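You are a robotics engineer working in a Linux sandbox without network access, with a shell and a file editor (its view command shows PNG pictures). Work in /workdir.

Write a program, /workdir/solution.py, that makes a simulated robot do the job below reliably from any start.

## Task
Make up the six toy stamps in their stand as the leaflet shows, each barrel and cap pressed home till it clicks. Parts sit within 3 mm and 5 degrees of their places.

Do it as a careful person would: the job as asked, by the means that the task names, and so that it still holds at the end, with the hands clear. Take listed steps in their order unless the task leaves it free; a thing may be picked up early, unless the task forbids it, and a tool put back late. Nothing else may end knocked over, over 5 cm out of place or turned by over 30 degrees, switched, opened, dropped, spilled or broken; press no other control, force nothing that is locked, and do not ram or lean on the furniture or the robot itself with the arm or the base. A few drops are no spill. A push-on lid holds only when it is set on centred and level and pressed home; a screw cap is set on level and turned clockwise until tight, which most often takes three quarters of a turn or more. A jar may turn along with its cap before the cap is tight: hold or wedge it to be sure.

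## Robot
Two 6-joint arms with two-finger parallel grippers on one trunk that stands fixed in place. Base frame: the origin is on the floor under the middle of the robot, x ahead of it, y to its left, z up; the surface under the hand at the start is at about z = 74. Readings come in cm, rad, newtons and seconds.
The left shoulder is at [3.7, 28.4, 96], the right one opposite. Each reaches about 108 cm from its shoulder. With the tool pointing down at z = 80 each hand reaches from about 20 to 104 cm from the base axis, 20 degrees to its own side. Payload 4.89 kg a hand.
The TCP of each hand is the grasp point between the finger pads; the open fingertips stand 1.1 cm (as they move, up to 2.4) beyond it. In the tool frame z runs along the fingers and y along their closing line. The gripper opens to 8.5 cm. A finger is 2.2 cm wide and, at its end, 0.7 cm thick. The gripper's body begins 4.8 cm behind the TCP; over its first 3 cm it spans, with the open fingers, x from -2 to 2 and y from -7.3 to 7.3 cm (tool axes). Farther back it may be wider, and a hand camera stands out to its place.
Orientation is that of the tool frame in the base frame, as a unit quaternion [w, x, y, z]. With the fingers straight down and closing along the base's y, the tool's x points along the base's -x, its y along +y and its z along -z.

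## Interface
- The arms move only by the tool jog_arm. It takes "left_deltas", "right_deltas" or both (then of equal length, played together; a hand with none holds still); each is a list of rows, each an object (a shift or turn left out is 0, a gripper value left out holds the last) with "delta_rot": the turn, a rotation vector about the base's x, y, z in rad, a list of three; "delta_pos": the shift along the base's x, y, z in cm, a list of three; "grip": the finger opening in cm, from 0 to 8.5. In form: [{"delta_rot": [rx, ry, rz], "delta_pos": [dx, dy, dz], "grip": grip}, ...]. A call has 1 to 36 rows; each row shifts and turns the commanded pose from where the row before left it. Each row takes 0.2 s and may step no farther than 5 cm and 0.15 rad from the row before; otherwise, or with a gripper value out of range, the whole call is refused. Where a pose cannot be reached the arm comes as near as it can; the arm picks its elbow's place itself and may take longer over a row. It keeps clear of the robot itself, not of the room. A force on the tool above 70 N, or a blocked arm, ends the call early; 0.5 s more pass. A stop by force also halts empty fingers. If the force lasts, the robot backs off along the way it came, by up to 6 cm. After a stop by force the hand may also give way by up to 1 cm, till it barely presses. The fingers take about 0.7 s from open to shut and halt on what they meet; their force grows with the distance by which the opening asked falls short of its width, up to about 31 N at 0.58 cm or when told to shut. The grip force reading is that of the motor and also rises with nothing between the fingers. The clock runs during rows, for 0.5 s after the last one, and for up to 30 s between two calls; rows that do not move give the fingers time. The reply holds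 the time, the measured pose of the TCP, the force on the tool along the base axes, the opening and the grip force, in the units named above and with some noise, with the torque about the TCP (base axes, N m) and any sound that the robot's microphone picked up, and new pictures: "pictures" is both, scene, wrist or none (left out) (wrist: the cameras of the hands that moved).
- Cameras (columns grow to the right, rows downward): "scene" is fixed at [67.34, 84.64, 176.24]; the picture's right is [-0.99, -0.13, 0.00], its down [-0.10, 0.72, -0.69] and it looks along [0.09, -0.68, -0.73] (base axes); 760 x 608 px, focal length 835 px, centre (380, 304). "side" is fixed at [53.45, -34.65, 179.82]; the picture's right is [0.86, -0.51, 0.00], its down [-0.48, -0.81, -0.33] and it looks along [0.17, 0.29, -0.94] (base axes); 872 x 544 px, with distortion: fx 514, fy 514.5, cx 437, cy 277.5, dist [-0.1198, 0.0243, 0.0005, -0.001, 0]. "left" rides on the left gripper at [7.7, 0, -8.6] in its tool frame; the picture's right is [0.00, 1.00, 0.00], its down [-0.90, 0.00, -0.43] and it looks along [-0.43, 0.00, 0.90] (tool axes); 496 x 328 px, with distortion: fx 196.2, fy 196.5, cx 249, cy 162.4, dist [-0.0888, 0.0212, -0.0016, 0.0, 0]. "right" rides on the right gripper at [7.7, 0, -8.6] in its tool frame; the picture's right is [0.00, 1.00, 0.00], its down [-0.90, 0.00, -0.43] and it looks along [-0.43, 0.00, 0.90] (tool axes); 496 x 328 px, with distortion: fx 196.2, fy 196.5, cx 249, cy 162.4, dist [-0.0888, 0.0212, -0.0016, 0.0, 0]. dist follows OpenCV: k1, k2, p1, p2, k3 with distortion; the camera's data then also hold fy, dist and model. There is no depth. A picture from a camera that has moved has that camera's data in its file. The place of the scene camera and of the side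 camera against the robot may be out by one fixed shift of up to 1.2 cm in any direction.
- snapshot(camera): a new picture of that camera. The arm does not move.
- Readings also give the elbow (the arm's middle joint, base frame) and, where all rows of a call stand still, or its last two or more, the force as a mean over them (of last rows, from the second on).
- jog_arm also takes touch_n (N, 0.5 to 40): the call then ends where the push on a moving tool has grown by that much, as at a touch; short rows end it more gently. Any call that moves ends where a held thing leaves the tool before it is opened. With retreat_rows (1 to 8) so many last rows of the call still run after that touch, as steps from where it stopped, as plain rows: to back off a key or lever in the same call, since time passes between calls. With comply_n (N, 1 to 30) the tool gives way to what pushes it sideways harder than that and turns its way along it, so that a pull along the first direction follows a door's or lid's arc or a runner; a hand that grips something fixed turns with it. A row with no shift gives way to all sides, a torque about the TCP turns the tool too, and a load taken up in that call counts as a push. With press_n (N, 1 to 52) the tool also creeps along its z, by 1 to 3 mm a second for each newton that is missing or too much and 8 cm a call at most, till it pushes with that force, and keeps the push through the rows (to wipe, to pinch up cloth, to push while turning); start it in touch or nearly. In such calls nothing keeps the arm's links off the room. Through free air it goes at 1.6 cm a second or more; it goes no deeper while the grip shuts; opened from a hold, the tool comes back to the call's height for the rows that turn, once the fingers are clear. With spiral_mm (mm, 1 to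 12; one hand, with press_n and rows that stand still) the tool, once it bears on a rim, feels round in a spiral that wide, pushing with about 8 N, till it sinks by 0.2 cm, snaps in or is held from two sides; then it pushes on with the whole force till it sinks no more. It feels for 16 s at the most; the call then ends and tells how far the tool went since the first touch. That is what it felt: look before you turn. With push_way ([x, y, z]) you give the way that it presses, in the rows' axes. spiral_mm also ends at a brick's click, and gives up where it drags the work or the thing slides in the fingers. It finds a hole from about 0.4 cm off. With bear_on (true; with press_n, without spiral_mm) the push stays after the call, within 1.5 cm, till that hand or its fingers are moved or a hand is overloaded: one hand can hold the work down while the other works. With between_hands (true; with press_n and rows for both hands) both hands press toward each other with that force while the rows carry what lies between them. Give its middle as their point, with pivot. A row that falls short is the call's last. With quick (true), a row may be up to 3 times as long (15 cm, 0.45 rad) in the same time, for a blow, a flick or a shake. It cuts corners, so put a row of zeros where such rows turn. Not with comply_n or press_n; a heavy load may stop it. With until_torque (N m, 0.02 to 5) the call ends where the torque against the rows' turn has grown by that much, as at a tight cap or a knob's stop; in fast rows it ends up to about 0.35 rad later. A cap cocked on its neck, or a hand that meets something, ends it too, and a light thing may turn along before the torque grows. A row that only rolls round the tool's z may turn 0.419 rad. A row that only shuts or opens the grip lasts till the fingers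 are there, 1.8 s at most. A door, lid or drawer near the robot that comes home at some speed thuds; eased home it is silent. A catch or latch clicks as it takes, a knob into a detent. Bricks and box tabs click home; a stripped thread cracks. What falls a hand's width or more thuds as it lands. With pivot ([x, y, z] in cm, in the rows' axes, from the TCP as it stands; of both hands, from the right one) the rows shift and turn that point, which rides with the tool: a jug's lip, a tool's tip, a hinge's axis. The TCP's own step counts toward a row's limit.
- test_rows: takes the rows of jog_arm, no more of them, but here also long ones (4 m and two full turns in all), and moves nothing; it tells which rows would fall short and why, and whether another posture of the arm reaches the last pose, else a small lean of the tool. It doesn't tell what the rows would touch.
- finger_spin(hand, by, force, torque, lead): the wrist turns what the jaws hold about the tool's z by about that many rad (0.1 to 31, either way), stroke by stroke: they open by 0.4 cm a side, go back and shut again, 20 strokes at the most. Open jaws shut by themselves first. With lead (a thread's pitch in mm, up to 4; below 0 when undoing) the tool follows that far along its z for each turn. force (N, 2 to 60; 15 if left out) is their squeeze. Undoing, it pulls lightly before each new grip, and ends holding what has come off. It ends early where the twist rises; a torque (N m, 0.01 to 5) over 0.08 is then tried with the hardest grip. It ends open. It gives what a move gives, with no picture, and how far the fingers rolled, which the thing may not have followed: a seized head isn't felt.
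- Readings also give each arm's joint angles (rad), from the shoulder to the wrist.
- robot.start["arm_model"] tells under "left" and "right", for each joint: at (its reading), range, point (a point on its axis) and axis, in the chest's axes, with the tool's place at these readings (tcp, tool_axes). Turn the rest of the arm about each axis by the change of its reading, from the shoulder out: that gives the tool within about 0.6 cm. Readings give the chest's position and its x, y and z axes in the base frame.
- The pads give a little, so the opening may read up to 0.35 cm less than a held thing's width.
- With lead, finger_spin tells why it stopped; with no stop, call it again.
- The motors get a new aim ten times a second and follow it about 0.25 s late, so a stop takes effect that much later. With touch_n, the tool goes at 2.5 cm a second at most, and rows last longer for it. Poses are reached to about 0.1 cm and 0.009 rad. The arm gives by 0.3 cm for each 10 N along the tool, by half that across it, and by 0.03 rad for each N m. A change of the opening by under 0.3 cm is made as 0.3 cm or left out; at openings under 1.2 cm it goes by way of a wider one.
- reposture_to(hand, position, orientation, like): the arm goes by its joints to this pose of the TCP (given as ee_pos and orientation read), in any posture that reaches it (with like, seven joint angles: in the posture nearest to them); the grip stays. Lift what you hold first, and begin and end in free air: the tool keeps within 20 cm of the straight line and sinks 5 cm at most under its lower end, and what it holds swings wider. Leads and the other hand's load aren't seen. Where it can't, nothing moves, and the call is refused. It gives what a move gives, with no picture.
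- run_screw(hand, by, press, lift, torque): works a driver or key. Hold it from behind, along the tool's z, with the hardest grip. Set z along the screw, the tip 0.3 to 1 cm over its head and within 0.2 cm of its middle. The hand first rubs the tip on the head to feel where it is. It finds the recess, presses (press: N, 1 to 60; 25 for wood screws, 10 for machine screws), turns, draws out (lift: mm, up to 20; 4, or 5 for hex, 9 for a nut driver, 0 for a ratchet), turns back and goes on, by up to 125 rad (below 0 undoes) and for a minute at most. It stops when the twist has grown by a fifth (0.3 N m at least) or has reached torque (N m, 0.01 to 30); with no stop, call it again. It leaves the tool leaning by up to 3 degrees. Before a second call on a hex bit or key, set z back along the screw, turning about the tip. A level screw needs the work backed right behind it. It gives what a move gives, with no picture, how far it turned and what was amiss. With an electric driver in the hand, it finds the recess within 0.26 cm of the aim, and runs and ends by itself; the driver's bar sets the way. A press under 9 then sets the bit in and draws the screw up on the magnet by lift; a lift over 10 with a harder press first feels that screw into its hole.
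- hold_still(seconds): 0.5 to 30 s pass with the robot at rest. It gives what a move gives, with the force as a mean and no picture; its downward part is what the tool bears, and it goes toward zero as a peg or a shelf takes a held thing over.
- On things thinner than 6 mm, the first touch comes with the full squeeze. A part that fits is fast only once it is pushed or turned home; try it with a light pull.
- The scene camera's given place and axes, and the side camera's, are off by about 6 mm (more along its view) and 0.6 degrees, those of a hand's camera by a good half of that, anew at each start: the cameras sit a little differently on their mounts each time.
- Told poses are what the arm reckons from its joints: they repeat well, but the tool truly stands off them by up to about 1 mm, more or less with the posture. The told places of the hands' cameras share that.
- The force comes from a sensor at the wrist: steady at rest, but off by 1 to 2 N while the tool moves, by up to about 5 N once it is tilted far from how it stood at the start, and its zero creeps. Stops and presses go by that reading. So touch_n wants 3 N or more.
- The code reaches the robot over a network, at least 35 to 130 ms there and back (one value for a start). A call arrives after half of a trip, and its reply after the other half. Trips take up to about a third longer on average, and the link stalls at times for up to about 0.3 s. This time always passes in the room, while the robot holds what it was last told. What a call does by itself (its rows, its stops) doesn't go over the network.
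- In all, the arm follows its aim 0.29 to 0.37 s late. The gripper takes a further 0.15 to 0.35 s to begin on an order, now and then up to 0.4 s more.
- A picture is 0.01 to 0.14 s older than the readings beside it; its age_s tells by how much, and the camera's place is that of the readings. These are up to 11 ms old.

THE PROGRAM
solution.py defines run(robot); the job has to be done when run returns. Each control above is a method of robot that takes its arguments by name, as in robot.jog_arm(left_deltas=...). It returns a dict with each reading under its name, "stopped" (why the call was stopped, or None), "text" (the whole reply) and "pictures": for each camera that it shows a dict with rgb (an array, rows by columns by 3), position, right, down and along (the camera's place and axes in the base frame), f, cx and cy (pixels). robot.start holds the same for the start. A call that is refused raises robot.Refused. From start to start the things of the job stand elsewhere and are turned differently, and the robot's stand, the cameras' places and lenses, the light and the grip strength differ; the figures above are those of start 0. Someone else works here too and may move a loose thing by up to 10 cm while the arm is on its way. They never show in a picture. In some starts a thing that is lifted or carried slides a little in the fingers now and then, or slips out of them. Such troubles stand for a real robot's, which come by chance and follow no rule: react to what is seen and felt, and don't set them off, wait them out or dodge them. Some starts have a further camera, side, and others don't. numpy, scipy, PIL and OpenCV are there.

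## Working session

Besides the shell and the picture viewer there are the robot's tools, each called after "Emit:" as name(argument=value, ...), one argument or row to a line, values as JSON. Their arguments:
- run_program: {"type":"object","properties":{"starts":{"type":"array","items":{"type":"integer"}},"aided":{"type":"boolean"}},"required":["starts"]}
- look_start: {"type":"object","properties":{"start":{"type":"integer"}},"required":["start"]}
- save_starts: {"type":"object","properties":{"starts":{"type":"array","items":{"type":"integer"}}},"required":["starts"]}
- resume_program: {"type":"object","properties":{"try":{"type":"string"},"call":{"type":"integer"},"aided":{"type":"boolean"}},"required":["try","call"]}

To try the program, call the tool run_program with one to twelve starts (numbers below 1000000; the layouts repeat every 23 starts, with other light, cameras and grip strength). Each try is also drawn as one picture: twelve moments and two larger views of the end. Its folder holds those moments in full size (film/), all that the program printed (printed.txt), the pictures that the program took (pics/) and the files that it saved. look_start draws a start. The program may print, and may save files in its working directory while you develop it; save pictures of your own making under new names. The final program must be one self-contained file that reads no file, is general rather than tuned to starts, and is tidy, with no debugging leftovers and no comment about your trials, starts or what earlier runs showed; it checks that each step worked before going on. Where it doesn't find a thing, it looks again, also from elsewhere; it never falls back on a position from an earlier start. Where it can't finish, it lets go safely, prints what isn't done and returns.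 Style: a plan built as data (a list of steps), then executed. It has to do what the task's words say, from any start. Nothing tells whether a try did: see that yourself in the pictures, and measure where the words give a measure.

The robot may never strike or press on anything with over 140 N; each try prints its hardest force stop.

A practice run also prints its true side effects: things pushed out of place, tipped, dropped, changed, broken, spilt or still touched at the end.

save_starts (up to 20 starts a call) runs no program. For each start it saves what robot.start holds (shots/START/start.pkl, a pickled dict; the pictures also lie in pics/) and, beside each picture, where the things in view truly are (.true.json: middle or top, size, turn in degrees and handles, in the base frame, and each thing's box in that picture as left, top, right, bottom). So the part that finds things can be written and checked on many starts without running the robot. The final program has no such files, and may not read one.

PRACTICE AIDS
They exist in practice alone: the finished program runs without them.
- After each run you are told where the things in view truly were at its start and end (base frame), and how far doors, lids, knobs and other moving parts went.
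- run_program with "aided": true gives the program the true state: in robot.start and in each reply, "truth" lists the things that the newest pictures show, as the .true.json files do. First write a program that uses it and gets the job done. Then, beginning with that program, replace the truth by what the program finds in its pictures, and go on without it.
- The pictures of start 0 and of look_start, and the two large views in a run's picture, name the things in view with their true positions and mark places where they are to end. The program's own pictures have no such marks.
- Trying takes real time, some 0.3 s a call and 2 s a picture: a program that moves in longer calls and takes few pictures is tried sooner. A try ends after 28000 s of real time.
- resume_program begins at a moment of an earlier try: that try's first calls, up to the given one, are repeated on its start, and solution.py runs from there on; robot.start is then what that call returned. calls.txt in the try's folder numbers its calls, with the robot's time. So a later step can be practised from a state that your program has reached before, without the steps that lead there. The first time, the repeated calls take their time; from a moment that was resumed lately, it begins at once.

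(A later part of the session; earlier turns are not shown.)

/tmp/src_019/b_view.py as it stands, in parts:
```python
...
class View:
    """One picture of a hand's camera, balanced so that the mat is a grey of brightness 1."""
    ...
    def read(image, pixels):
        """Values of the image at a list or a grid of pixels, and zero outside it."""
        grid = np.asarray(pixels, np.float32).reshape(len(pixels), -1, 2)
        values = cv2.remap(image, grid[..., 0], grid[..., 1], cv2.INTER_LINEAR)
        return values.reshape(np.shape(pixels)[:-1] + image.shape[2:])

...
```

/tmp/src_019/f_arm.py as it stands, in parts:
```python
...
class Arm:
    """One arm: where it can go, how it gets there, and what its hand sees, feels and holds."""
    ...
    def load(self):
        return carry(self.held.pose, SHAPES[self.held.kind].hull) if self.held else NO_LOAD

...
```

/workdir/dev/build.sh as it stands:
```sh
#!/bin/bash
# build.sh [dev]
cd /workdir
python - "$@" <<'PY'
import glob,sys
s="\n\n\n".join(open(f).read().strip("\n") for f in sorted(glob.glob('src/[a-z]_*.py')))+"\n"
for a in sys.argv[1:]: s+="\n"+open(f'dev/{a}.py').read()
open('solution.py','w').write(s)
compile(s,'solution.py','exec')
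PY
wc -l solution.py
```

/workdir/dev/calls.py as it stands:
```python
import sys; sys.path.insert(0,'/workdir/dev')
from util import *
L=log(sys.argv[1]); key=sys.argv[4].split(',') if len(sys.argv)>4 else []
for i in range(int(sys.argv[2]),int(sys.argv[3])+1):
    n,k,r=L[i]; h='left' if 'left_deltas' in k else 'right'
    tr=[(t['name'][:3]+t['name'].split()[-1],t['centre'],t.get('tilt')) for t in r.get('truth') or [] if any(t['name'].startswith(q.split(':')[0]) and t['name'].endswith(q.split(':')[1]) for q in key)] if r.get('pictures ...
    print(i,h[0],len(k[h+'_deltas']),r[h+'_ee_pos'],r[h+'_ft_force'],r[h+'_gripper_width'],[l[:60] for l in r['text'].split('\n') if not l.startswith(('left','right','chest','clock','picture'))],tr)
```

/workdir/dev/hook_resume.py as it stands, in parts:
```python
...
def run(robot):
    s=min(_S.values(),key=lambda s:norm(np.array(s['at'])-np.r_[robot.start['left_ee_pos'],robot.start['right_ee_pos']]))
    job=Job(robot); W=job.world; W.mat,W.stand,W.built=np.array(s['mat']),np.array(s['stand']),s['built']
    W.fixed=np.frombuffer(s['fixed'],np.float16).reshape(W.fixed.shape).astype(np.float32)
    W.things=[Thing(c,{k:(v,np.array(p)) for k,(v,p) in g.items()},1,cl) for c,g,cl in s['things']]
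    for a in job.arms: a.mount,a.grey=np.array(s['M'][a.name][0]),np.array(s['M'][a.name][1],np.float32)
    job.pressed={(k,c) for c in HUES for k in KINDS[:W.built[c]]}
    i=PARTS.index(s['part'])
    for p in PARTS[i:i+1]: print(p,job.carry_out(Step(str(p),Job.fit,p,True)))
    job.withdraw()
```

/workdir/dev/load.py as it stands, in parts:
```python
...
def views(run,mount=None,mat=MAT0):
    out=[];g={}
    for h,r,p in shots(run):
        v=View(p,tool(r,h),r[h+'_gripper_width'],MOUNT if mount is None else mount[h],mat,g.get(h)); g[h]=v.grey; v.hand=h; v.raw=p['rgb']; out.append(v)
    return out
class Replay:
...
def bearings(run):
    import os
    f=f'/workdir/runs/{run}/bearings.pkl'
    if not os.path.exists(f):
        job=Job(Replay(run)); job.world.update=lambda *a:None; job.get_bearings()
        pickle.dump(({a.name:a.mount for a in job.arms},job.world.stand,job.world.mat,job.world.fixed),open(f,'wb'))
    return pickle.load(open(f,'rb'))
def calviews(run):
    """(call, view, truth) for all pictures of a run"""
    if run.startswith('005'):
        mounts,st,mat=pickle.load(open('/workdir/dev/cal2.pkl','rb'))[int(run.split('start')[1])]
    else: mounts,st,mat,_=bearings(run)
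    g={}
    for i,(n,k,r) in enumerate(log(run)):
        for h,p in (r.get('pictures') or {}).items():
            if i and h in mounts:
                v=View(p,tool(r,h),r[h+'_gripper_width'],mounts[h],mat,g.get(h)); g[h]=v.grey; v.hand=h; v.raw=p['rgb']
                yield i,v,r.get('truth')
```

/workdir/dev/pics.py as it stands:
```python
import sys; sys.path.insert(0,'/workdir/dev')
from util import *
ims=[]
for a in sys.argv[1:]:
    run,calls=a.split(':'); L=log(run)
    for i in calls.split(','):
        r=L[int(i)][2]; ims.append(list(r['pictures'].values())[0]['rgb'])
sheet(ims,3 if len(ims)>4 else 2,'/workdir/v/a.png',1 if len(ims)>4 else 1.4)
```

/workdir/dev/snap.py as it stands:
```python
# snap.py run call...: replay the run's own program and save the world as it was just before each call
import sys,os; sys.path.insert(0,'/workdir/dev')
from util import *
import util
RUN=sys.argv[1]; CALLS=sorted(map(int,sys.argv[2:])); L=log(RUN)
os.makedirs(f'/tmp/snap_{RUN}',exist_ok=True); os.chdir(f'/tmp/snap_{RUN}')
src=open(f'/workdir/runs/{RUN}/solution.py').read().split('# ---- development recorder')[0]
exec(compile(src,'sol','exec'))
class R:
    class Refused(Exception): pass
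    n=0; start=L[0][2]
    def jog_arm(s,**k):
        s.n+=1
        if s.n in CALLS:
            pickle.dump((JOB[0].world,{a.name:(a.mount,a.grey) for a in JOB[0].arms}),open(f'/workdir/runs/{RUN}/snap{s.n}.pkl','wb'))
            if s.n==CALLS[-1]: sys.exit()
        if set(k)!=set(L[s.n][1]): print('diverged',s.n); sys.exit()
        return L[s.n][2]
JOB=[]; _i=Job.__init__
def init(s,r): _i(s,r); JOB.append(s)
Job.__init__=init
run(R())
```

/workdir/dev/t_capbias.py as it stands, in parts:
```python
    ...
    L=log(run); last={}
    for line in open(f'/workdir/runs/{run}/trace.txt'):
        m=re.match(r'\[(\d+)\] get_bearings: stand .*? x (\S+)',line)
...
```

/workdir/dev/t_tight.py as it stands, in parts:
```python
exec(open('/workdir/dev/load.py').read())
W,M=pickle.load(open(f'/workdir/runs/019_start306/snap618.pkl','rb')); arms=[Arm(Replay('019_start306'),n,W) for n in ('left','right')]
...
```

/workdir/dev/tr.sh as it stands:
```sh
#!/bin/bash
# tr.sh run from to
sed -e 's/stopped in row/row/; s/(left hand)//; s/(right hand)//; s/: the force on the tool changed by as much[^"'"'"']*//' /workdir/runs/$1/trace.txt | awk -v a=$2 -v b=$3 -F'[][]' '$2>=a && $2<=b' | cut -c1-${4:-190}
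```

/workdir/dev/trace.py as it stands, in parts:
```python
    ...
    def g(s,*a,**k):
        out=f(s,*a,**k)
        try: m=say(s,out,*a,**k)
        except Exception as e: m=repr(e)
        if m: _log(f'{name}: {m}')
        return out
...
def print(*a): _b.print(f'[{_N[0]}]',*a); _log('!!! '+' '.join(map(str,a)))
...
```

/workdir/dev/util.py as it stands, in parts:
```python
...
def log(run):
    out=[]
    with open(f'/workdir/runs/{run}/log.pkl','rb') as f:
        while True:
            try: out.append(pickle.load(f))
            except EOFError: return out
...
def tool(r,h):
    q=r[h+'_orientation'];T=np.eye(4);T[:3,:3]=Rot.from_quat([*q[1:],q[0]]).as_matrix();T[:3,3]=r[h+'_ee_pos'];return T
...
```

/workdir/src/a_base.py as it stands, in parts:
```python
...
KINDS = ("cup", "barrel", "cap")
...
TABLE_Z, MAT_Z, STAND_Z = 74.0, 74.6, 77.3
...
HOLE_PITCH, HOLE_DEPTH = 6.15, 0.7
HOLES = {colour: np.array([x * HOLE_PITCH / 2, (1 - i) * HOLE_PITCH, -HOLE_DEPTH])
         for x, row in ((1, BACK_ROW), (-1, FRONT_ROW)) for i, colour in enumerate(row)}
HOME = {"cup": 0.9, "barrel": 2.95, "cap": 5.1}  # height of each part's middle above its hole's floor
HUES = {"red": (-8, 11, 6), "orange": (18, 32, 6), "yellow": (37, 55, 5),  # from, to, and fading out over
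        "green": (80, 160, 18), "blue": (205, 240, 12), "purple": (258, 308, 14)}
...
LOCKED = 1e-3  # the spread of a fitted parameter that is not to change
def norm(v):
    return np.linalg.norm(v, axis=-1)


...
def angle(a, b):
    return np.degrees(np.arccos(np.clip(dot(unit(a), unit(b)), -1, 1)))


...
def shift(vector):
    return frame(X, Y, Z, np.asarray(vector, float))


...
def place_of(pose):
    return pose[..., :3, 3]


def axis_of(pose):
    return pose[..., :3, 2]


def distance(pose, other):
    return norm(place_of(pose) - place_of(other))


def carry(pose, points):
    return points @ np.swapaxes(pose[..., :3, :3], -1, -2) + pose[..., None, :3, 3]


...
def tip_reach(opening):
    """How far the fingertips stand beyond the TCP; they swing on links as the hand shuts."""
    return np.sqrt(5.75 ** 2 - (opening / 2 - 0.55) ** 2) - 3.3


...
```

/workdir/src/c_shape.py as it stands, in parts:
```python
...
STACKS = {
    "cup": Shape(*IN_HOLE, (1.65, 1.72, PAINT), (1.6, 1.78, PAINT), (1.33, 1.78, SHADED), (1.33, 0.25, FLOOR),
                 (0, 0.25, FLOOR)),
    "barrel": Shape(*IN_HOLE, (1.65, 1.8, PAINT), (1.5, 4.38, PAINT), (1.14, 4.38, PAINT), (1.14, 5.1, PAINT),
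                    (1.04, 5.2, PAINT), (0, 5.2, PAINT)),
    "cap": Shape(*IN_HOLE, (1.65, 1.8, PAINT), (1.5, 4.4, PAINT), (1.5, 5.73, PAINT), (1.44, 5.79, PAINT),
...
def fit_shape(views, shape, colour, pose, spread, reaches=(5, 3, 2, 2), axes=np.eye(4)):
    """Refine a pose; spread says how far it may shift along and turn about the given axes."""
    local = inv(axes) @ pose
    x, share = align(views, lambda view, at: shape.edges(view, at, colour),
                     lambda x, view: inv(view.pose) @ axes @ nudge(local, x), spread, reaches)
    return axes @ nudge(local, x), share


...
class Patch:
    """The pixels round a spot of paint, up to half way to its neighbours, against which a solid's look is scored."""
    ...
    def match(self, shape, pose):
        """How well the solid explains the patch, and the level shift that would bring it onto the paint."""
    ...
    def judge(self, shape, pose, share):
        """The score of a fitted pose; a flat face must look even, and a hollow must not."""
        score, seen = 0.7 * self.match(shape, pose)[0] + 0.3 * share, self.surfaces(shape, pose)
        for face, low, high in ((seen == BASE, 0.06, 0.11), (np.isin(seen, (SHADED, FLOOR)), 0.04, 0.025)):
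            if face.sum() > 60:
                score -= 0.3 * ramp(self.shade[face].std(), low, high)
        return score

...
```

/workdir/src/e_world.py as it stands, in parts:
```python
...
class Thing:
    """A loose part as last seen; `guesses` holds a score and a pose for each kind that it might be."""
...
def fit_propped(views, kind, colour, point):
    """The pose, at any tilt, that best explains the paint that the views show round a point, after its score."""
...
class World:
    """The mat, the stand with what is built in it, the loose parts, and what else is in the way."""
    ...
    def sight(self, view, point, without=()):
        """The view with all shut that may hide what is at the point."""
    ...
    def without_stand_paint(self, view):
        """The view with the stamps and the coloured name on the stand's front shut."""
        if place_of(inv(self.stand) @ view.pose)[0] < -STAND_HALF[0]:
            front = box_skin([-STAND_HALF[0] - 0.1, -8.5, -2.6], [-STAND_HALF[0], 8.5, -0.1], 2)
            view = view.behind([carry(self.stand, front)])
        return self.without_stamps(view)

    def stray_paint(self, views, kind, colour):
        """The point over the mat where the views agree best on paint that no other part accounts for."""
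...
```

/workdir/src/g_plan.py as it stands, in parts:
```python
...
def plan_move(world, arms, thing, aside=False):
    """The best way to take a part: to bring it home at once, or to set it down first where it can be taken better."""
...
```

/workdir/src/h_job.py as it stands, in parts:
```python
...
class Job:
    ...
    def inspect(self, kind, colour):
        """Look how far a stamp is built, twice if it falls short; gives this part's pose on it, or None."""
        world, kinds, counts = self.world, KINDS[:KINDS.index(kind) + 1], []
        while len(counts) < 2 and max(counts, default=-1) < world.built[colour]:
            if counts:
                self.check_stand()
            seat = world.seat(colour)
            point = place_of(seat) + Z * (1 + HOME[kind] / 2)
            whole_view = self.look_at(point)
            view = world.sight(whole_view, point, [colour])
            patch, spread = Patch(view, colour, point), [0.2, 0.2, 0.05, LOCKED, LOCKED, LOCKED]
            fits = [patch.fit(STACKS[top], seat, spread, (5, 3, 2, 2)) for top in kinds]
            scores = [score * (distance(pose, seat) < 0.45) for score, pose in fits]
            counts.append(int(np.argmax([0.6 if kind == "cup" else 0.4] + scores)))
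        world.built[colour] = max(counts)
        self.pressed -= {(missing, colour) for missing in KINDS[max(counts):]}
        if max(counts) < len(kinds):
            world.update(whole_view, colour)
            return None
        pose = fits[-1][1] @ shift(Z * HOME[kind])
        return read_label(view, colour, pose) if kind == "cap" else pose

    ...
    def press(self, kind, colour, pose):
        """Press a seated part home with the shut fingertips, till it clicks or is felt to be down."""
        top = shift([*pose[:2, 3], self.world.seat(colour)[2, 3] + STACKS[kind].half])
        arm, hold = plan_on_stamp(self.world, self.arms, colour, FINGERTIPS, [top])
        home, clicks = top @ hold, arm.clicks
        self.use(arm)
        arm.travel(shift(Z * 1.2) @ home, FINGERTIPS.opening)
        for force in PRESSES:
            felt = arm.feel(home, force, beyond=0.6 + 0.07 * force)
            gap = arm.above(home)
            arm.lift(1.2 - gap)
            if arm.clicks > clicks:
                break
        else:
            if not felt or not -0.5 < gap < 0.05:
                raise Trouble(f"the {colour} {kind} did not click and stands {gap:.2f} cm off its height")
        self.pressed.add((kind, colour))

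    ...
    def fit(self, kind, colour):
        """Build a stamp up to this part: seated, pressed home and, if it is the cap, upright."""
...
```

View /workdir/v/a.png

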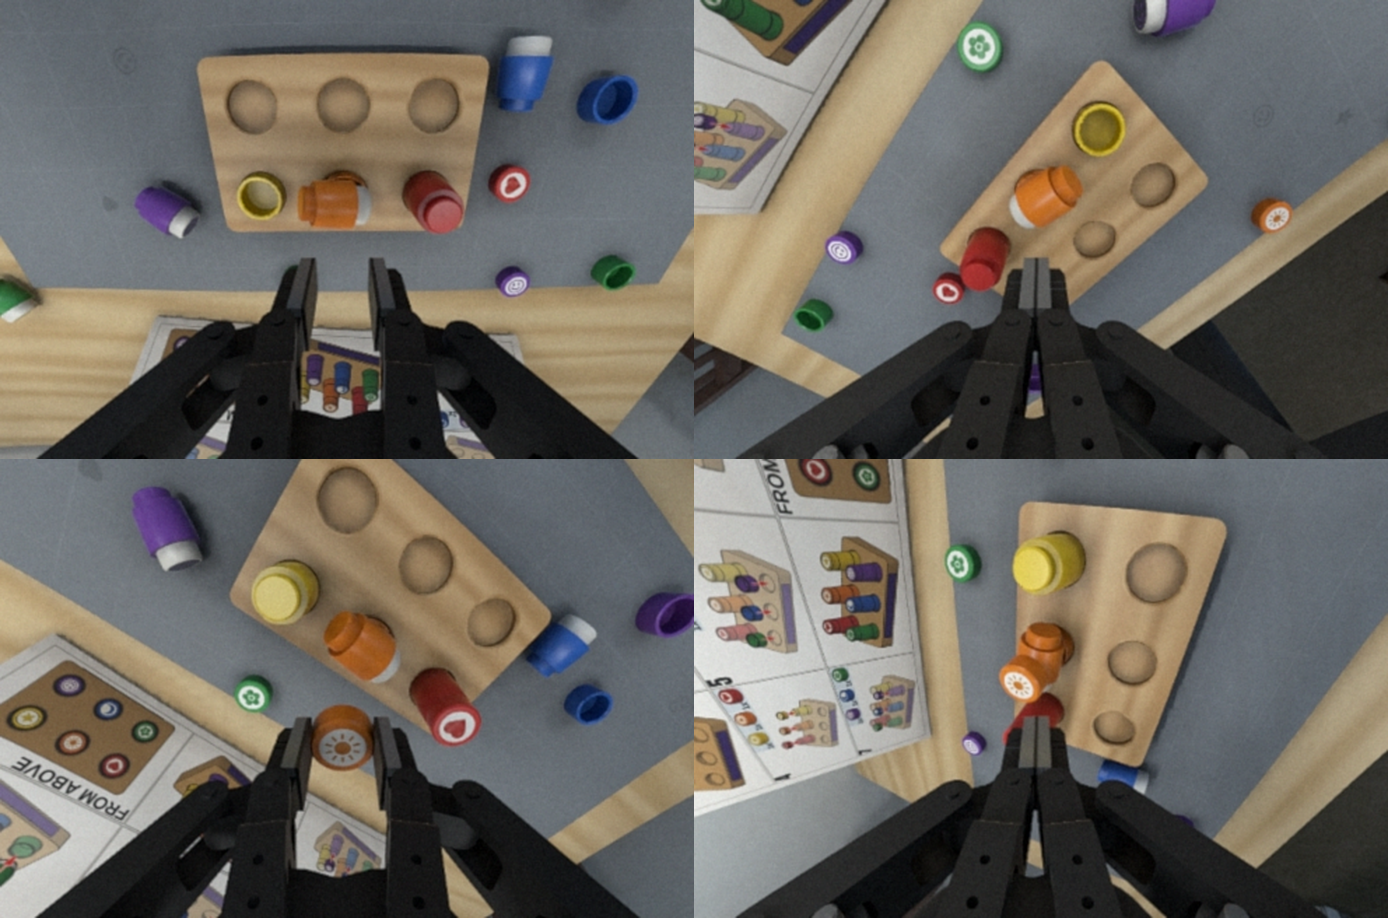

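```bash
cd /workdir; cat > dev/t_insp2.py <<'E'
exec(open('/workdir/dev/load.py').read())
import re
np.set_printoptions(suppress=True,precision=2,linewidth=170)
R={}; G=[]
for run in sys.argv[1:]:
    mounts,st,mat,fixed=bearings(run); L=log(run); W=World(); W.mat,W.stand=mat,st; g={}; last=None
    for line in open(f'/workdir/runs/{run}/trace.txt'):
        m=re.match(r'\[(\d+)\] inspect: (\w+) (\w+) (\[.*?\]) .* off (\[.*?\])',line)
        q=re.match(r"\[(\d+)\]\s+(\w+) \{'touch_n': (24|36)\} z (\S+)",line)
        if q and last:
            T=tool(L[int(q[1])][2],q[2]); tip=carry(T,np.array([[-1.1,0,tip_reach(0)],[1.1,0,tip_reach(0)]]))[:,2].min()
            G.append((run,q[1],last,q[3],'snap' in line,round(tip-(STAND_Z-HOLE_DEPTH+STACKS[last].half),2)))
        if not m: continue
        n,c,k=int(m[1]),m[2],m[3]; last=k; r=L[n][2]; h=list(r['pictures'])[0]
        V=View(r['pictures'][h],tool(r,h),r[h+'_gripper_width'],mounts[h],mat,g.get(h)); g[h]=V.grey
        seat=shift(np.array(eval(m[4]))-eval(m[5])-Z*HOME[k]); W.stand=seat@shift(-HOLES[c]); W.built[c]=KINDS.index(k)+1
        point=place_of(seat)+Z*(1+HOME[k]/2); P=Patch(W.sight(V,point,[c]),c,point)
        pose,share=fit_shape([P.view],STACKS[k],c,seat,[0.2,0.2,0.05,LOCKED,LOCKED,LOCKED],(5,3,2,2)); s=P.judge(STACKS[k],pose,share)
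        R.setdefault(k,[]).append((round(float(s),2),round(float(share),2),round(float(distance(pose,seat)),2),run[-8:],n,c))
for k in R: print(k,len(R[k]),np.percentile([x[0] for x in R[k]],[5,25,50]),sorted(R[k])[:7])
for k in ('barrel','cap'):
    v=[x[-1] for x in G if x[2]==k and x[4]]; print(k,'clicked gaps',len(v),np.percentile(v,[0,10,50,90,100]) if v else '')
print([x for x in G if not x[4]])
E
OMP_NUM_THREADS=1 python dev/t_insp2.py 026_start394 026_start391 026_start396 026_start400 026_start401 026_start402 > /tmp/o1 & OMP_NUM_THREADS=1 python dev/t_insp2.py 026_start404 026_start406 026_start409 019_start301 019_start303 019_start313 > /tmp/o2; wait; cat /tmp/o1 /tmp/o2
```

```text
cup 33 [0.82 0.85 0.88] [(0.82, 0.59, 0.02, 'start400', 324, 'blue'), (0.82, 0.61, 0.05, 'start391', 288, 'purple'), (0.82, 0.61, 0.06, 'start396', 299, 'blue'), (0.84, 0.62, 0.09, 'start396', 317, 'purple'), (0.84, 0.64, 0.13, 'start401', 268, 'purple'), (0.84, 0.65, 0.02, 'start391', 270, 'blue'), (0.84, 0.65, 0.07, 'start401', 252, 'blue')]
barrel 34 [0.74 0.88 0.93] [(0.44, 0.13, 0.18, 'start394', 144, 'orange'), (0.56, 0.37, 0.36, 'start394', 160, 'orange'), (0.84, 0.78, 0.04, 'start402', 461, 'blue'), (0.84, 0.93, 0.13, 'start391', 161, 'orange'), (0.85, 0.83, 0.06, 'start391', 325, 'blue'), (0.86, 0.8, 0.11, 'start400', 413, 'purple'), (0.86, 0.99, 0.08, 'start402', 162, 'orange')]
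cap 67 [0.83 0.88 0.93] [(0.57, 0.51, 0.25, 'start394', 266, 'orange'), (0.79, 0.83, 0.01, 'start396', 504, 'purple'), (0.83, 0.84, 0.12, 'start401', 396, 'blue'), (0.83, 0.97, 0.09, 'start396', 244, 'orange'), (0.84, 0.9, 0.1, 'start391', 389, 'blue'), (0.85, 0.86, 0.03, 'start396', 442, 'blue'), (0.85, 0.86, 0.07, 'start400', 514, 'blue')]
barrel clicked gaps 32 [-0.08 -0.07 -0.01  0.09  0.11]
cap clicked gaps 0 
[('026_start394', '146', 'barrel', '24', False, np.float64(-0.52)), ('026_start394', '148', 'barrel', '36', False, np.float64(-0.51)), ('026_start394', '162', 'barrel', '24', False, np.float64(-0.29)), ('026_start394', '164', 'barrel', '36', False, np.float64(-0.36)), ('026_start394', '268', 'cap', '24', False, np.float64(0.16)), ('026_start394', '270', 'cap', '36', False, np.float64(0.18))]
cup 36 [0.81 0.84 0.87] [(0.79, 0.48, 0.06, 'start406', 308, 'blue'), (0.81, 0.57, 0.06, 'start409', 365, 'blue'), (0.81, 0.58, 0.06, 'start404', 358, 'blue'), (0.82, 0.57, 0.04, 'start406', 329, 'purple'), (0.82, 0.57, 0.09, 'start303', 353, 'purple'), (0.83, 0.59, 0.06, 'start303', 333, 'blue'), (0.83, 0.62, 0.02, 'start313', 307, 'blue')]
barrel 36 [0.83 0.9  0.93] [(0.8, 0.95, 0.17, 'start404', 155, 'orange'), (0.82, 0.94, 0.17, 'start409', 155, 'orange'), (0.84, 0.91, 0.18, 'start406', 151, 'orange'), (0.85, 0.82, 0.15, 'start404', 449, 'purple'), (0.87, 0.81, 0.22, 'start303', 493, 'purple'), (0.88, 0.76, 0.1, 'start406', 389, 'purple'), (0.88, 0.92, 0.09, 'start409', 135, 'red')]
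cap 83 [0.85 0.89 0.93] [(0.81, 0.84, 0.08, 'start406', 436, 'blue'), (0.81, 0.84, 0.15, 'start409', 553, 'purple'), (0.83, 0.89, 0.09, 'start404', 564, 'orange'), (0.84, 0.82, 0.04, 'start406', 463, 'blue'), (0.85, 0.83, 0.11, 'start301', 556, 'purple'), (0.85, 0.89, 0.06, 'start404', 573, 'purple'), (0.86, 0.79, 0.06, 'start406', 471, 'blue')]
barrel clicked gaps 36 [-0.15 -0.14 -0.04  0.02  0.07]
cap clicked gaps 0 
[]
```

```bash
cd /workdir; python - <<'E'
def sub(f,a,b):
    s=open(f).read(); assert s.count(a)==1,(f,a,s.count(a)); open(f,'w').write(s.replace(a,b))
H='/workdir/src/h_job.py'
sub(H,'''            scores = [score * (distance(pose, seat) < 0.45) for score, pose in fits]
            counts.append(int(np.argmax([0.6 if kind == "cup" else 0.4] + scores)))
''','''            scores = [score * (distance(pose, seat) < 0.45) for score, pose in fits]
            if max(scores) > 0.66:
                counts.append(int(np.argmax(scores)) + 1)
            elif patch.match(STACKS["cup"], seat)[0] > 0.2:  # the hole is not empty, but something lies askew there
                counts.append(min(world.built[colour], len(kinds) - 1))
            else:
                counts.append(0)
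''')
sub(H,'not -0.5 < gap < 0.05','not -0.3 < gap < 0.05')
E
export OMP_NUM_THREADS=1; python dev/snap.py 026_start394 144 >/dev/null; cat > dev/t_s2.py <<'E'
exec(open('/workdir/dev/load.py').read())
np.set_printoptions(suppress=True,precision=2,linewidth=170)
run='026_start394'; W,M=pickle.load(open(f'/workdir/runs/{run}/snap144.pkl','rb')); L=log(run); c,k='orange','barrel'
def V(i):
    r=L[i][2]; h=list(r['pictures'])[0]; return View(r['pictures'][h],tool(r,h),r[h+'_gripper_width'],M[h][0],W.mat,M[h][1])
print(W.built,[(t.kind,round(t.score,2),place_of(t.pose)) for t in W.things if t.colour==c])
for i in (144,160):
    seat=W.seat(c); point=place_of(seat)+Z*(1+HOME[k]/2); P=Patch(W.sight(V(i),point,[c]),c,point)
    print([round(P.fit(STACKS[t],seat,[0.2,0.2,0.05,LOCKED,LOCKED,LOCKED],(5,3,2,2))[0],2) for t in KINDS[:2]],P.match(STACKS['cup'],seat)[0])
    for e in ('green','blue','purple'):
        seat=W.seat(e); point=place_of(seat)+Z*2; print('  empty',[round(Patch(V(i),q,point).match(STACKS['cup'],seat)[0],2) for q in HUES])
far=[V(i) for i in (136,138,140,142,152,154)]; p=W.stray_paint(far,k,c); print(p)
W.things=[x for x in W.things if x.colour!=c or norm(place_of(x.pose)-p)>2.5]
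for near in ((144,160,156),(144,158,140)):
    s,P=fit_propped([W.sight(W.without_stand_paint(V(i)),p) for i in near],k,c,p); print(round(s,2),place_of(P),angle(axis_of(P),Z).round(1))
W.things.append(Thing(c,{k:(s,P)})); arms=[Arm(Replay(run),n,W) for n in ('left','right')]
m=plan_move(W,arms,W.things[-1],True); print('    plan',round(m.cost,1),m.arm.name,m.grip.width)
E
python dev/t_s2.py
```

```text
{'red': 2, 'orange': 1, 'yellow': 1, 'green': 0, 'blue': 0, 'purple': 0} [('cup', np.float64(0.36), array([95.82, 50.48, 74.9 ])), ('barrel', np.float64(0.47), array([77.26, 30.76, 75.58])), ('cap', np.float64(0.92), array([ 65.24, -26.93,  75.25]))]
[np.float64(0.31), np.float64(0.43)] 0.4534420134456665
  empty [0.0, 0.0, 0.0, 0.0, 0.0, 0.0]
  empty [0.0, 0.0, 0.0, 0.0, 0.0, 0.0]
  empty [0.0, np.float64(0.01), 0.0, 0.0, 0.0, 0.0]
[np.float64(0.44), np.float64(0.54)] 0.5415236213300574
  empty [0.0, 0.0, 0.0, 0.0, 0.0, 0.0]
  empty [0.0, np.float64(0.02), 0.0, 0.0, 0.0, 0.0]
  empty [0.0, np.float64(0.02), 0.0, 0.0, 0.0, 0.0]
[ 83.  -16.   80.3]
0.85 [ 82.82 -15.52  79.75] 70.0
0.82 [ 82.77 -15.52  79.76] 67.8
    plan 4.3 right 3.25
```

```bash
cd /workdir; python dev/mk_resume.py 026_start394:144:orange:barrel; sed -i 's/    for p in PARTS\[i:i+1\]: print(p,job.carry_out(Step(str(p),Job.fit,p,True)))/    def act(j,*p): j.troubled=True; j.fit(*p)\n    for p in PARTS[i:i+1]: print(p,job.carry_out(Step(str(p),act,p,True)))/' dev/hook_resume.py; dev/build.sh trace hook_resume rec
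```

```text
1830 solution.py
```

Emit:
resume_program(
  try="026_start394",
  call=143,
  aided=true,
)

```text
start 394: the program ran to its end; ended at 606 s after 82 calls; force stops 0; side effects: none; picture: runs/027_start394/film.png
truly, at the start (base frame, cm): red dust cup middle [76.7, 13.6, 75.5], turned 81.0 degrees; orange dust cup middle [66.2, -5.6, 75.5], turned -29.0 degrees; yellow dust cup middle [87.6, -47.8, 75.5], turned 8.0 degrees; green dust cup middle [91.8, 12.6, 75.5], turned 41.0 degrees; blue dust cup middle [75.9, 5.2, 75.5], turned -26.0 degrees; purple dust cup middle [67.2, 3.5, 75.5], turned 126.0 degrees; red stamp barrel middle [81.8, -43.1, 76.2], turned -42.0 degrees; red picture cap middle [82.5, -1.0, 75.3], turned 176.0 degrees; orange stamp barrel middle [66.5, -21.2, 76.2], turned 62.0 degrees; orange picture cap middle [65.2, -26.9, 75.3], turned -139.0 degrees; yellow stamp barrel middle [72.8, -47.5, 76.2], turned -56.0 degrees; yellow picture cap middle [66.6, 16.0, 75.3], turned 94.0 degrees; green stamp barrel middle [95.1, -52.2, 75.6], turned -57.0 degrees; green picture cap middle [92.3, -19.5, 75.3], turned -159.0 degrees; blue stamp barrel middle [74.5, -2.1, 76.2], turned -2.0 degrees; blue picture cap middle [63.9, -39.9, 75.3], turned -84.0 degrees
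truly, at the end (base frame, cm): red dust cup middle [82.8, -8.6, 77.5], turned 69.0 degrees; orange dust cup middle [82.8, -14.8, 77.5], turned -42.0 degrees; yellow dust cup middle [82.8, -20.9, 77.5], turned 33.0 degrees; green dust cup middle [91.8, 12.6, 75.5], turned 41.0 degrees; blue dust cup middle [75.9, 5.2, 75.5], turned -26.0 degrees; purple dust cup middle [67.2, 3.5, 75.5], turned 126.0 degrees; red stamp barrel middle [82.8, -8.6, 79.6], turned -169.0 degrees; red picture cap middle [82.5, -1.0, 75.3], turned 176.0 degrees; orange stamp barrel middle [82.8, -14.8, 79.6], turned 120.0 degrees; orange picture cap middle [65.2, -26.9, 75.3], turned -139.0 degrees; yellow stamp barrel middle [72.7, -47.7, 76.2], turned -115.0 degrees; yellow picture cap middle [66.6, 16.0, 75.3], turned 94.0 degrees; green stamp barrel middle [95.1, -52.2, 75.6], turned -57.0 degrees; green picture cap middle [92.3, -19.5, 75.3], turned -159.0 degrees; blue stamp barrel middle [74.5, -2.3, 76.2], turned -63.0 degrees; blue picture cap middle [63.9, -39.9, 75.3], turned -84.0 degrees
[81] ('barrel', 'orange') True
```

```bash
cd /workdir; dev/tr.sh 027_start394 0 999 150 | grep -v "slab\|touch_n': 5"; grep -h "find_propped" runs/026*/trace.txt | cut -c1-120; grep -h "true_up" runs/026*/trace.txt | tr '\n' ' '; python dev/t_ins.py $(ls runs | grep ^026) | tail -n 22 | cut -c1-170
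```

```text
[8] check_stand: stand [79.71, -14.84, 77.3] tilt 0.0 ax 0 x 0.1 things [('yellow', 'cap', 0.86), ('blue', 'barrel', 0.88), ('purple', 'cap', 0.75), (
[10] inspect: orange barrel None built 1
[52] find_propped: orange barrel 0.84 [82.74, -15.51, 79.79] tilt 68.4 ax -100 x -129.1
[52] find: orange barrel 0.84 [82.74, -15.51, 79.79] tilt 68.4 ax -100 x -129.1
[52] plan: 4.2 right w3.25/4.25/0 lean -84 tilt 16 roll -66 stop [68.0, -16.0, 76.0]
[60]    right {'touch_n': 4} z 77.42 F [0.2, -0.4, 1.4] w 3.2 ['row 16 ']
[64] find: orange barrel 0.93 [68.32, -16.0, 76.18] tilt 93.4 ax -169 x 11.0
[64] plan: 0.6 right w3.25/4.25/0 lean -48 tilt 45 roll 0 stop None
[71] load: orange barrel d [0.09, -0.0, 0.04] rot [0.0, 0.0, 0.0] world [82.75, -20.72, 83.13] tilt 0.4 ax -83 x 108.4
[71] find_seat: [0.06, 0.03, 0.0]
[74]    right {'touch_n': 4} z 81.10 F [1.2, -0.9, 1.1] w 3.23 ['row 16 ']
[78] inspect: orange barrel [82.91, -14.81, 79.56] tilt 0.0 ax 57 x 0.1 off [0.12, 0.03, 0.01]
[80]    right {'touch_n': 24} z 84.15 F [-0.1, -0.5, 3.8] w 0.0 ['heard: snap', 'row 24 ']
[81] fit: ===== orange barrel done t=465.6,601.3 cpu 19
[81] !!! ('barrel', 'orange') True
[373] find_propped: orange cap 0.68 [82.93, -14.12, 81.89] tilt 6.5 ax 48 x -120.1
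[480] true_up: purple -3.7 [500] true_up: blue 2.8 [456] true_up: blue -3.7 [402] true_up: blue 2.3 [528] true_up: blue -6.5 [557] true_up: purple 3.5 [251] true_up: yellow 2.5 [434] true_up: blue 4.5 [469] true_up: blue -2.5 [525] true_up: red 2.0 [541] true_up: blue 2.5 [549] true_up: blue -3.7 026_start394 214 orange cap [] again
026_start394 249 orange cap [('t4', 0.61), ('t6', 0.44)] again
026_start394 257 orange cap [('t4', 0.27), ('t6', 0.26), ('t11', 0.17)] again
026_start394 392 orange cap [] 
026_start400 87 yellow cup [('t4', 0.46), ('t6', 0.46)] again
026_start400 95 yellow cup [('t4', 0.63), ('t4', 0.7), ('t4', 0.58), ('t6', 0.45), ('t4', 0.84), ('t4', 0.79)] again
026_start409 52 red cup [('t4', 0.53), ('t6', 0.48)] again
cup 52 [-0.06 -0.05 -0.02  0.01  0.04  0.31  0.41]
barrel 49 [0.   0.02 0.09 0.12 0.15 0.25 0.29]
cap 49 [0.03 0.07 0.1  0.12 0.13 0.18 0.2 ]
```

```bash
cd /workdir; dev/tr.sh 026_start400 78 125 150; dev/tr.sh 026_start409 44 68 150
```

```text
[80] find: yellow cup 0.92 [71.66, -31.65, 75.5] tilt 0.0 ax 159 x 0.0
[80] plan: 0.0 right w3.3/4.3/0 lean 0 tilt 0 roll -3 stop None
[83]    right {'touch_n': 5} z 77.92 F [0.1, 0.5, 1.1] w 4.32 []
[87] load: yellow cup d [0.08, -0.06, 0.02] rot [0.0, -0.0, 0.0] world [87.66, -11.5, 80.98] tilt 0.2 ax -44 x 11.9
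[87] find_seat: [0.02, 0.03, 0.0]
[90]    right {'touch_n': 4} z 80.32 F [0.2, -0.1, 1.7] w 3.35 ['row 10 ']
[91]    right {'touch_n': 6} z 80.32 F [-0.1, -0.5, 2.7] w 3.35 ['row 5 ']
[95] load: yellow cup d [0.01, -0.0, -0.01] rot [0.0, -0.0, 0.0] world [87.73, -11.49, 80.99] tilt 0.3 ax 101 x 11.8
[95] find_seat: [0.02, 0.03, 0.0]
[98]    right {'touch_n': 4} z 80.48 F [-0.8, -0.7, 1.9] w 3.35 ['row 8 ']
[101]    right {'touch_n': 4} z 80.55 F [-0.5, -0.5, 1.7] w 3.35 ['row 7 ']
[104]    right {'touch_n': 4} z 80.43 F [1.5, 0.2, 0.7] w 3.35 ['row 9 ']
[105]    right {'touch_n': 6} z 80.30 F [1.9, 0.2, 1.8] w 3.35 ['row 5 ']
[108]    right {'touch_n': 4} z 80.69 F [0.7, -0.4, 2.1] w 3.35 ['row 7 ']
[111]    right {'touch_n': 4} z 80.64 F [0.0, -0.2, 2.5] w 3.35 ['row 6 ']
[115] load: yellow cup d [0.01, -0.0, -0.01] rot [-0.0, -0.0, 0.0] world [87.77, -11.44, 80.96] tilt 0.0 ax -168 x 12.0
[115] find_seat: [0.0, -0.01, 0.0]
[118]    right {'touch_n': 4} z 80.32 F [0.4, 0.0, 1.5] w 3.35 ['row 9 ']
[119]    right {'touch_n': 6} z 80.31 F [0.0, -0.2, 1.9] w 3.35 ['row 5 ']
[122]    right {'touch_n': 4} z 80.67 F [0.6, 0.0, 1.7] w 3.35 ['row 7 ']
[125]    right {'touch_n': 4} z 80.53 F [0.4, -0.1, 1.8] w 3.35 ['row 8 ']
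[45] find: red cup 0.82 [65.91, 33.22, 75.5] tilt 0.0 ax 167 x -0.0
[45] plan: 0.0 left w3.3/4.3/0 lean 0 tilt 0 roll 4 stop None
[48]    left {'touch_n': 5} z 77.94 F [-0.3, 0.5, 0.4] w 4.32 []
[52] load: red cup d [0.06, 0.01, 0.08] rot [0.0, -0.0, 0.0] world [85.7, 11.43, 80.89] tilt 0.2 ax -98 x -12.2
[52] find_seat: [0.05, 0.05, 0.0]
[55]    left {'touch_n': 4} z 80.45 F [-0.8, 0.6, 0.8] w 3.36 ['row 9 ']
[56]    left {'touch_n': 6} z 80.40 F [-0.9, 0.8, 0.6] w 3.36 ['row 5 ']
[60] load: red cup d [-0.02, 0.02, -0.01] rot [-0.0, -0.0, -0.0] world [84.36, 8.48, 80.97] tilt 0.1 ax -108 x -11.7
[60] find_seat: [0.04, 0.02, 0.0]
[63]    left {'touch_n': 4} z 79.92 F [-0.4, 0.3, 0.9] w 3.36 ['row 13 ']
[67] inspect: red cup [82.77, 11.43, 77.5] tilt 0.0 ax 126 x -0.1 off [0.0, 0.06, -0.0]
```

```bash
cd /workdir; dev/tr.sh 026_start400 126 145 150;  python dev/calls.py 026_start400 87 135 | cut -c1-75 | grep -v " 1 \[" | head -50; python dev/pics.py 026_start400:87,95,115
```

```text
[128]    right {'touch_n': 4} z 80.55 F [0.9, -0.5, 0.9] w 3.35 ['row 8 ']
[131]    right {'touch_n': 4} z 80.26 F [0.8, 0.5, 1.2] w 3.35 ['row 10 ']
[132]    right {'touch_n': 6} z 80.26 F [0.4, 1.1, 1.4] w 3.35 ['row 5 ']
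[136] inspect: yellow cup [87.75, -16.05, 77.49] tilt 0.0 ax -155 x -0.1 off [0.03, -0.09, -0.01]
[138] find: red barrel 0.86 [96.0, -6.45, 76.18] tilt 93.4 ax -157 x 23.3
[138] plan: 4.2 right w3.25/4.25/0 lean -60 tilt 33 roll -10 stop [74.0, -24.0, 76.0]
[141]    right {'touch_n': 5} z 77.45 F [-0.3, 0.4, 0.5] w 4.32 []
[145]    right {'touch_n': 5} z 78.93 F [-0.4, 1.1, 0.7] w 3.24 []
88 r 4 [88.09, -15.79, 82.27] [0.4, 0.2, 0.8] 3.35 [] 
89 r 3 [88.13, -15.82, 81.06] [0.3, -0.3, 0.7] 3.35 [] 
90 r 19 [88.06, -15.85, 80.32] [0.2, -0.1, 1.7] 3.35 ['stopped in row 10 (r
91 r 13 [88.06, -15.84, 80.32] [-0.1, -0.5, 2.7] 3.35 ['stopped in row 5 (r
93 r 2 [88.01, -15.74, 82.63] [0.3, -0.2, 0.2] 3.35 [] 
94 r 4 [88.06, -11.35, 83.32] [0.2, -0.3, 0.2] 3.35 [] 
96 r 4 [88.08, -15.83, 82.28] [0.7, -0.3, 1.2] 3.35 [] 
97 r 3 [88.11, -15.82, 81.06] [0.2, 0.1, 0.7] 3.35 [] 
98 r 19 [88.05, -15.77, 80.48] [-0.8, -0.7, 1.9] 3.35 ['stopped in row 8 (r
101 r 19 [88.25, -15.81, 80.55] [-0.5, -0.5, 1.7] 3.35 ['stopped in row 7 (
104 r 19 [87.96, -15.88, 80.43] [1.5, 0.2, 0.7] 3.35 ['stopped in row 9 (ri
105 r 14 [87.98, -15.89, 80.3] [1.9, 0.2, 1.8] 3.35 ['stopped in row 5 (rig
107 r 2 [88.54, -15.73, 81.03] [0.0, -0.8, -0.1] 3.35 [] 
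108 r 19 [88.55, -15.73, 80.69] [0.7, -0.4, 2.1] 3.35 ['stopped in row 7 (r
110 r 2 [87.62, -15.91, 81.04] [1.4, 0.3, -0.1] 3.35 [] 
111 r 19 [87.64, -15.92, 80.64] [0.0, -0.2, 2.5] 3.35 ['stopped in row 6 (r
113 r 2 [87.63, -15.92, 82.76] [-0.3, 0.3, 0.0] 3.35 [] 
114 r 4 [88.09, -11.3, 83.3] [-0.6, -0.4, 0.2] 3.35 [] 
116 r 4 [88.08, -15.81, 82.25] [0.5, 0.7, 1.0] 3.35 [] 
117 r 3 [88.01, -15.82, 81.11] [0.5, -0.1, 0.2] 3.35 [] 
118 r 20 [88.07, -15.9, 80.32] [0.4, 0.0, 1.5] 3.35 ['stopped in row 9 (rig
119 r 13 [88.06, -15.9, 80.31] [0.0, -0.2, 1.9] 3.35 ['stopped in row 5 (ri
122 r 19 [88.15, -15.61, 80.67] [0.6, 0.0, 1.7] 3.35 ['stopped in row 7 (ri
125 r 18 [88.18, -15.99, 80.53] [0.4, -0.1, 1.8] 3.35 ['stopped in row 8 (r
128 r 19 [87.89, -15.75, 80.55] [0.9, -0.5, 0.9] 3.35 ['stopped in row 8 (r
131 r 19 [87.98, -15.95, 80.26] [0.8, 0.5, 1.2] 3.35 ['stopped in row 10 (r
132 r 13 [87.99, -15.95, 80.26] [0.4, 1.1, 1.4] 3.35 ['stopped in row 5 (ri
133 r 2 [88.04, -16.06, 80.25] [0.4, -0.1, 0.9] 4.32 [] 
134 r 5 [87.98, -16.05, 84.74] [0.3, -0.4, 0.1] 4.32 [] 
135 r 3 [88.91, -15.64, 87.31] [0.1, -0.3, 0.1] 4.32 [] 
```

View /workdir/v/a.png

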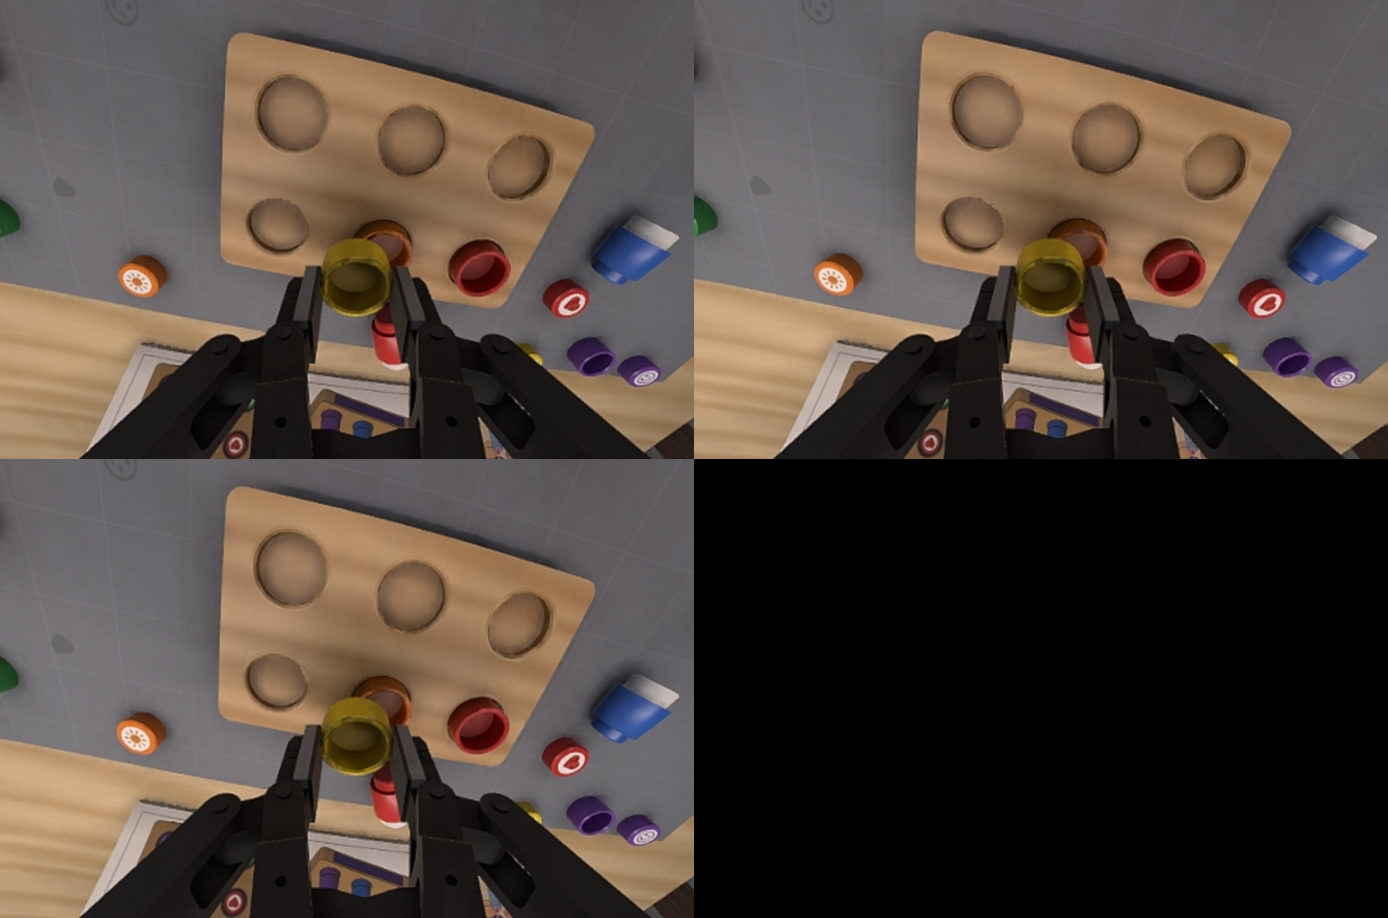

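```bash
cd /workdir; python dev/t_ins.py $(ls runs | grep '^01[5-9]') | grep cup | cut -c1-190 | sed "s/'//g"
```

```text
015_start10 242 green cup [(t4, 0.48), (t6, 0.47)] again
015_start15 248 green cup [(t4, 0.38), (t6, 0.33)] again
015_start15 291 purple cup [(t4, 0.61), (t6, 0.61)] again
015_start15 298 purple cup [(t4, 0.93), (t6, 0.84), (p8, 0.4)] again
015_start15 306 purple cup [(t4, 0.67), (t6, 0.66), (p8, 0.18)] again
015_start15 333 purple cup [(t4, 0.72), (t6, 0.72)] again
015_start15 340 purple cup [(t4, 0.75), (t6, 0.75), (p8, 0.08)] again
015_start15 366 purple cup [(t4, 0.71), (t6, 0.71)] again
015_start15 373 purple cup [(t4, 0.65), (t6, 0.64), (p8, 0.08)] 
015_start16 52 red cup [(t4, 0.31), (t6, 0.33)] again
015_start21 271 blue cup [(t4, 0.5), (t6, 0.37)] again
015_start7 66 red cup [(t4, 0.43), (t6, 0.42)] again
015_start7 263 green cup [(t4, 0.51), (t6, 0.43)] again
016_start15 85 yellow cup [(t4, 0.56), (t6, 0.49)] again
016_start18 69 orange cup [(t4, 1.28)] again
016_start18 285 blue cup [(t4, 0.44), (t6, 0.3)] again
016_start18 292 blue cup [(t4, 0.36), (t6, 0.31), (p8, 0.01)] 
016_start19 69 red cup [(t4, 0.52), (t6, 0.34)] again
016_start2 68 orange cup [(t4, 0.54), (t6, 0.44)] again
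016_start2 75 orange cup [(t4, 0.38), (t6, 0.38), (p8, 0.08)] 
016_start22 266 green cup [(t4, 0.33), (t6, 0.33)] again
016_start22 292 blue cup [(t4, 0.61), (t6, 0.58)] again
016_start22 299 blue cup [(t4, 0.68), (t6, 0.66), (p8, 0.08)] 
017_start123 87 yellow cup [(t4, 0.58), (t6, 0.51)] again
017_start152 69 orange cup [] again
017_start173 269 purple cup [(t4, 0.54), (t6, 0.5)] again
018_start240 337 green cup [(t4, 0.57), (t6, 0.51)] again
018_start245 85 yellow cup [(t4, 0.62), (t6, 0.62)] again
019_start319 69 red cup [(t4, 0.46), (t6, 0.45)] again
cup 279 [-0.1  -0.06 -0.01  0.02  0.07  0.3   0.51]
```

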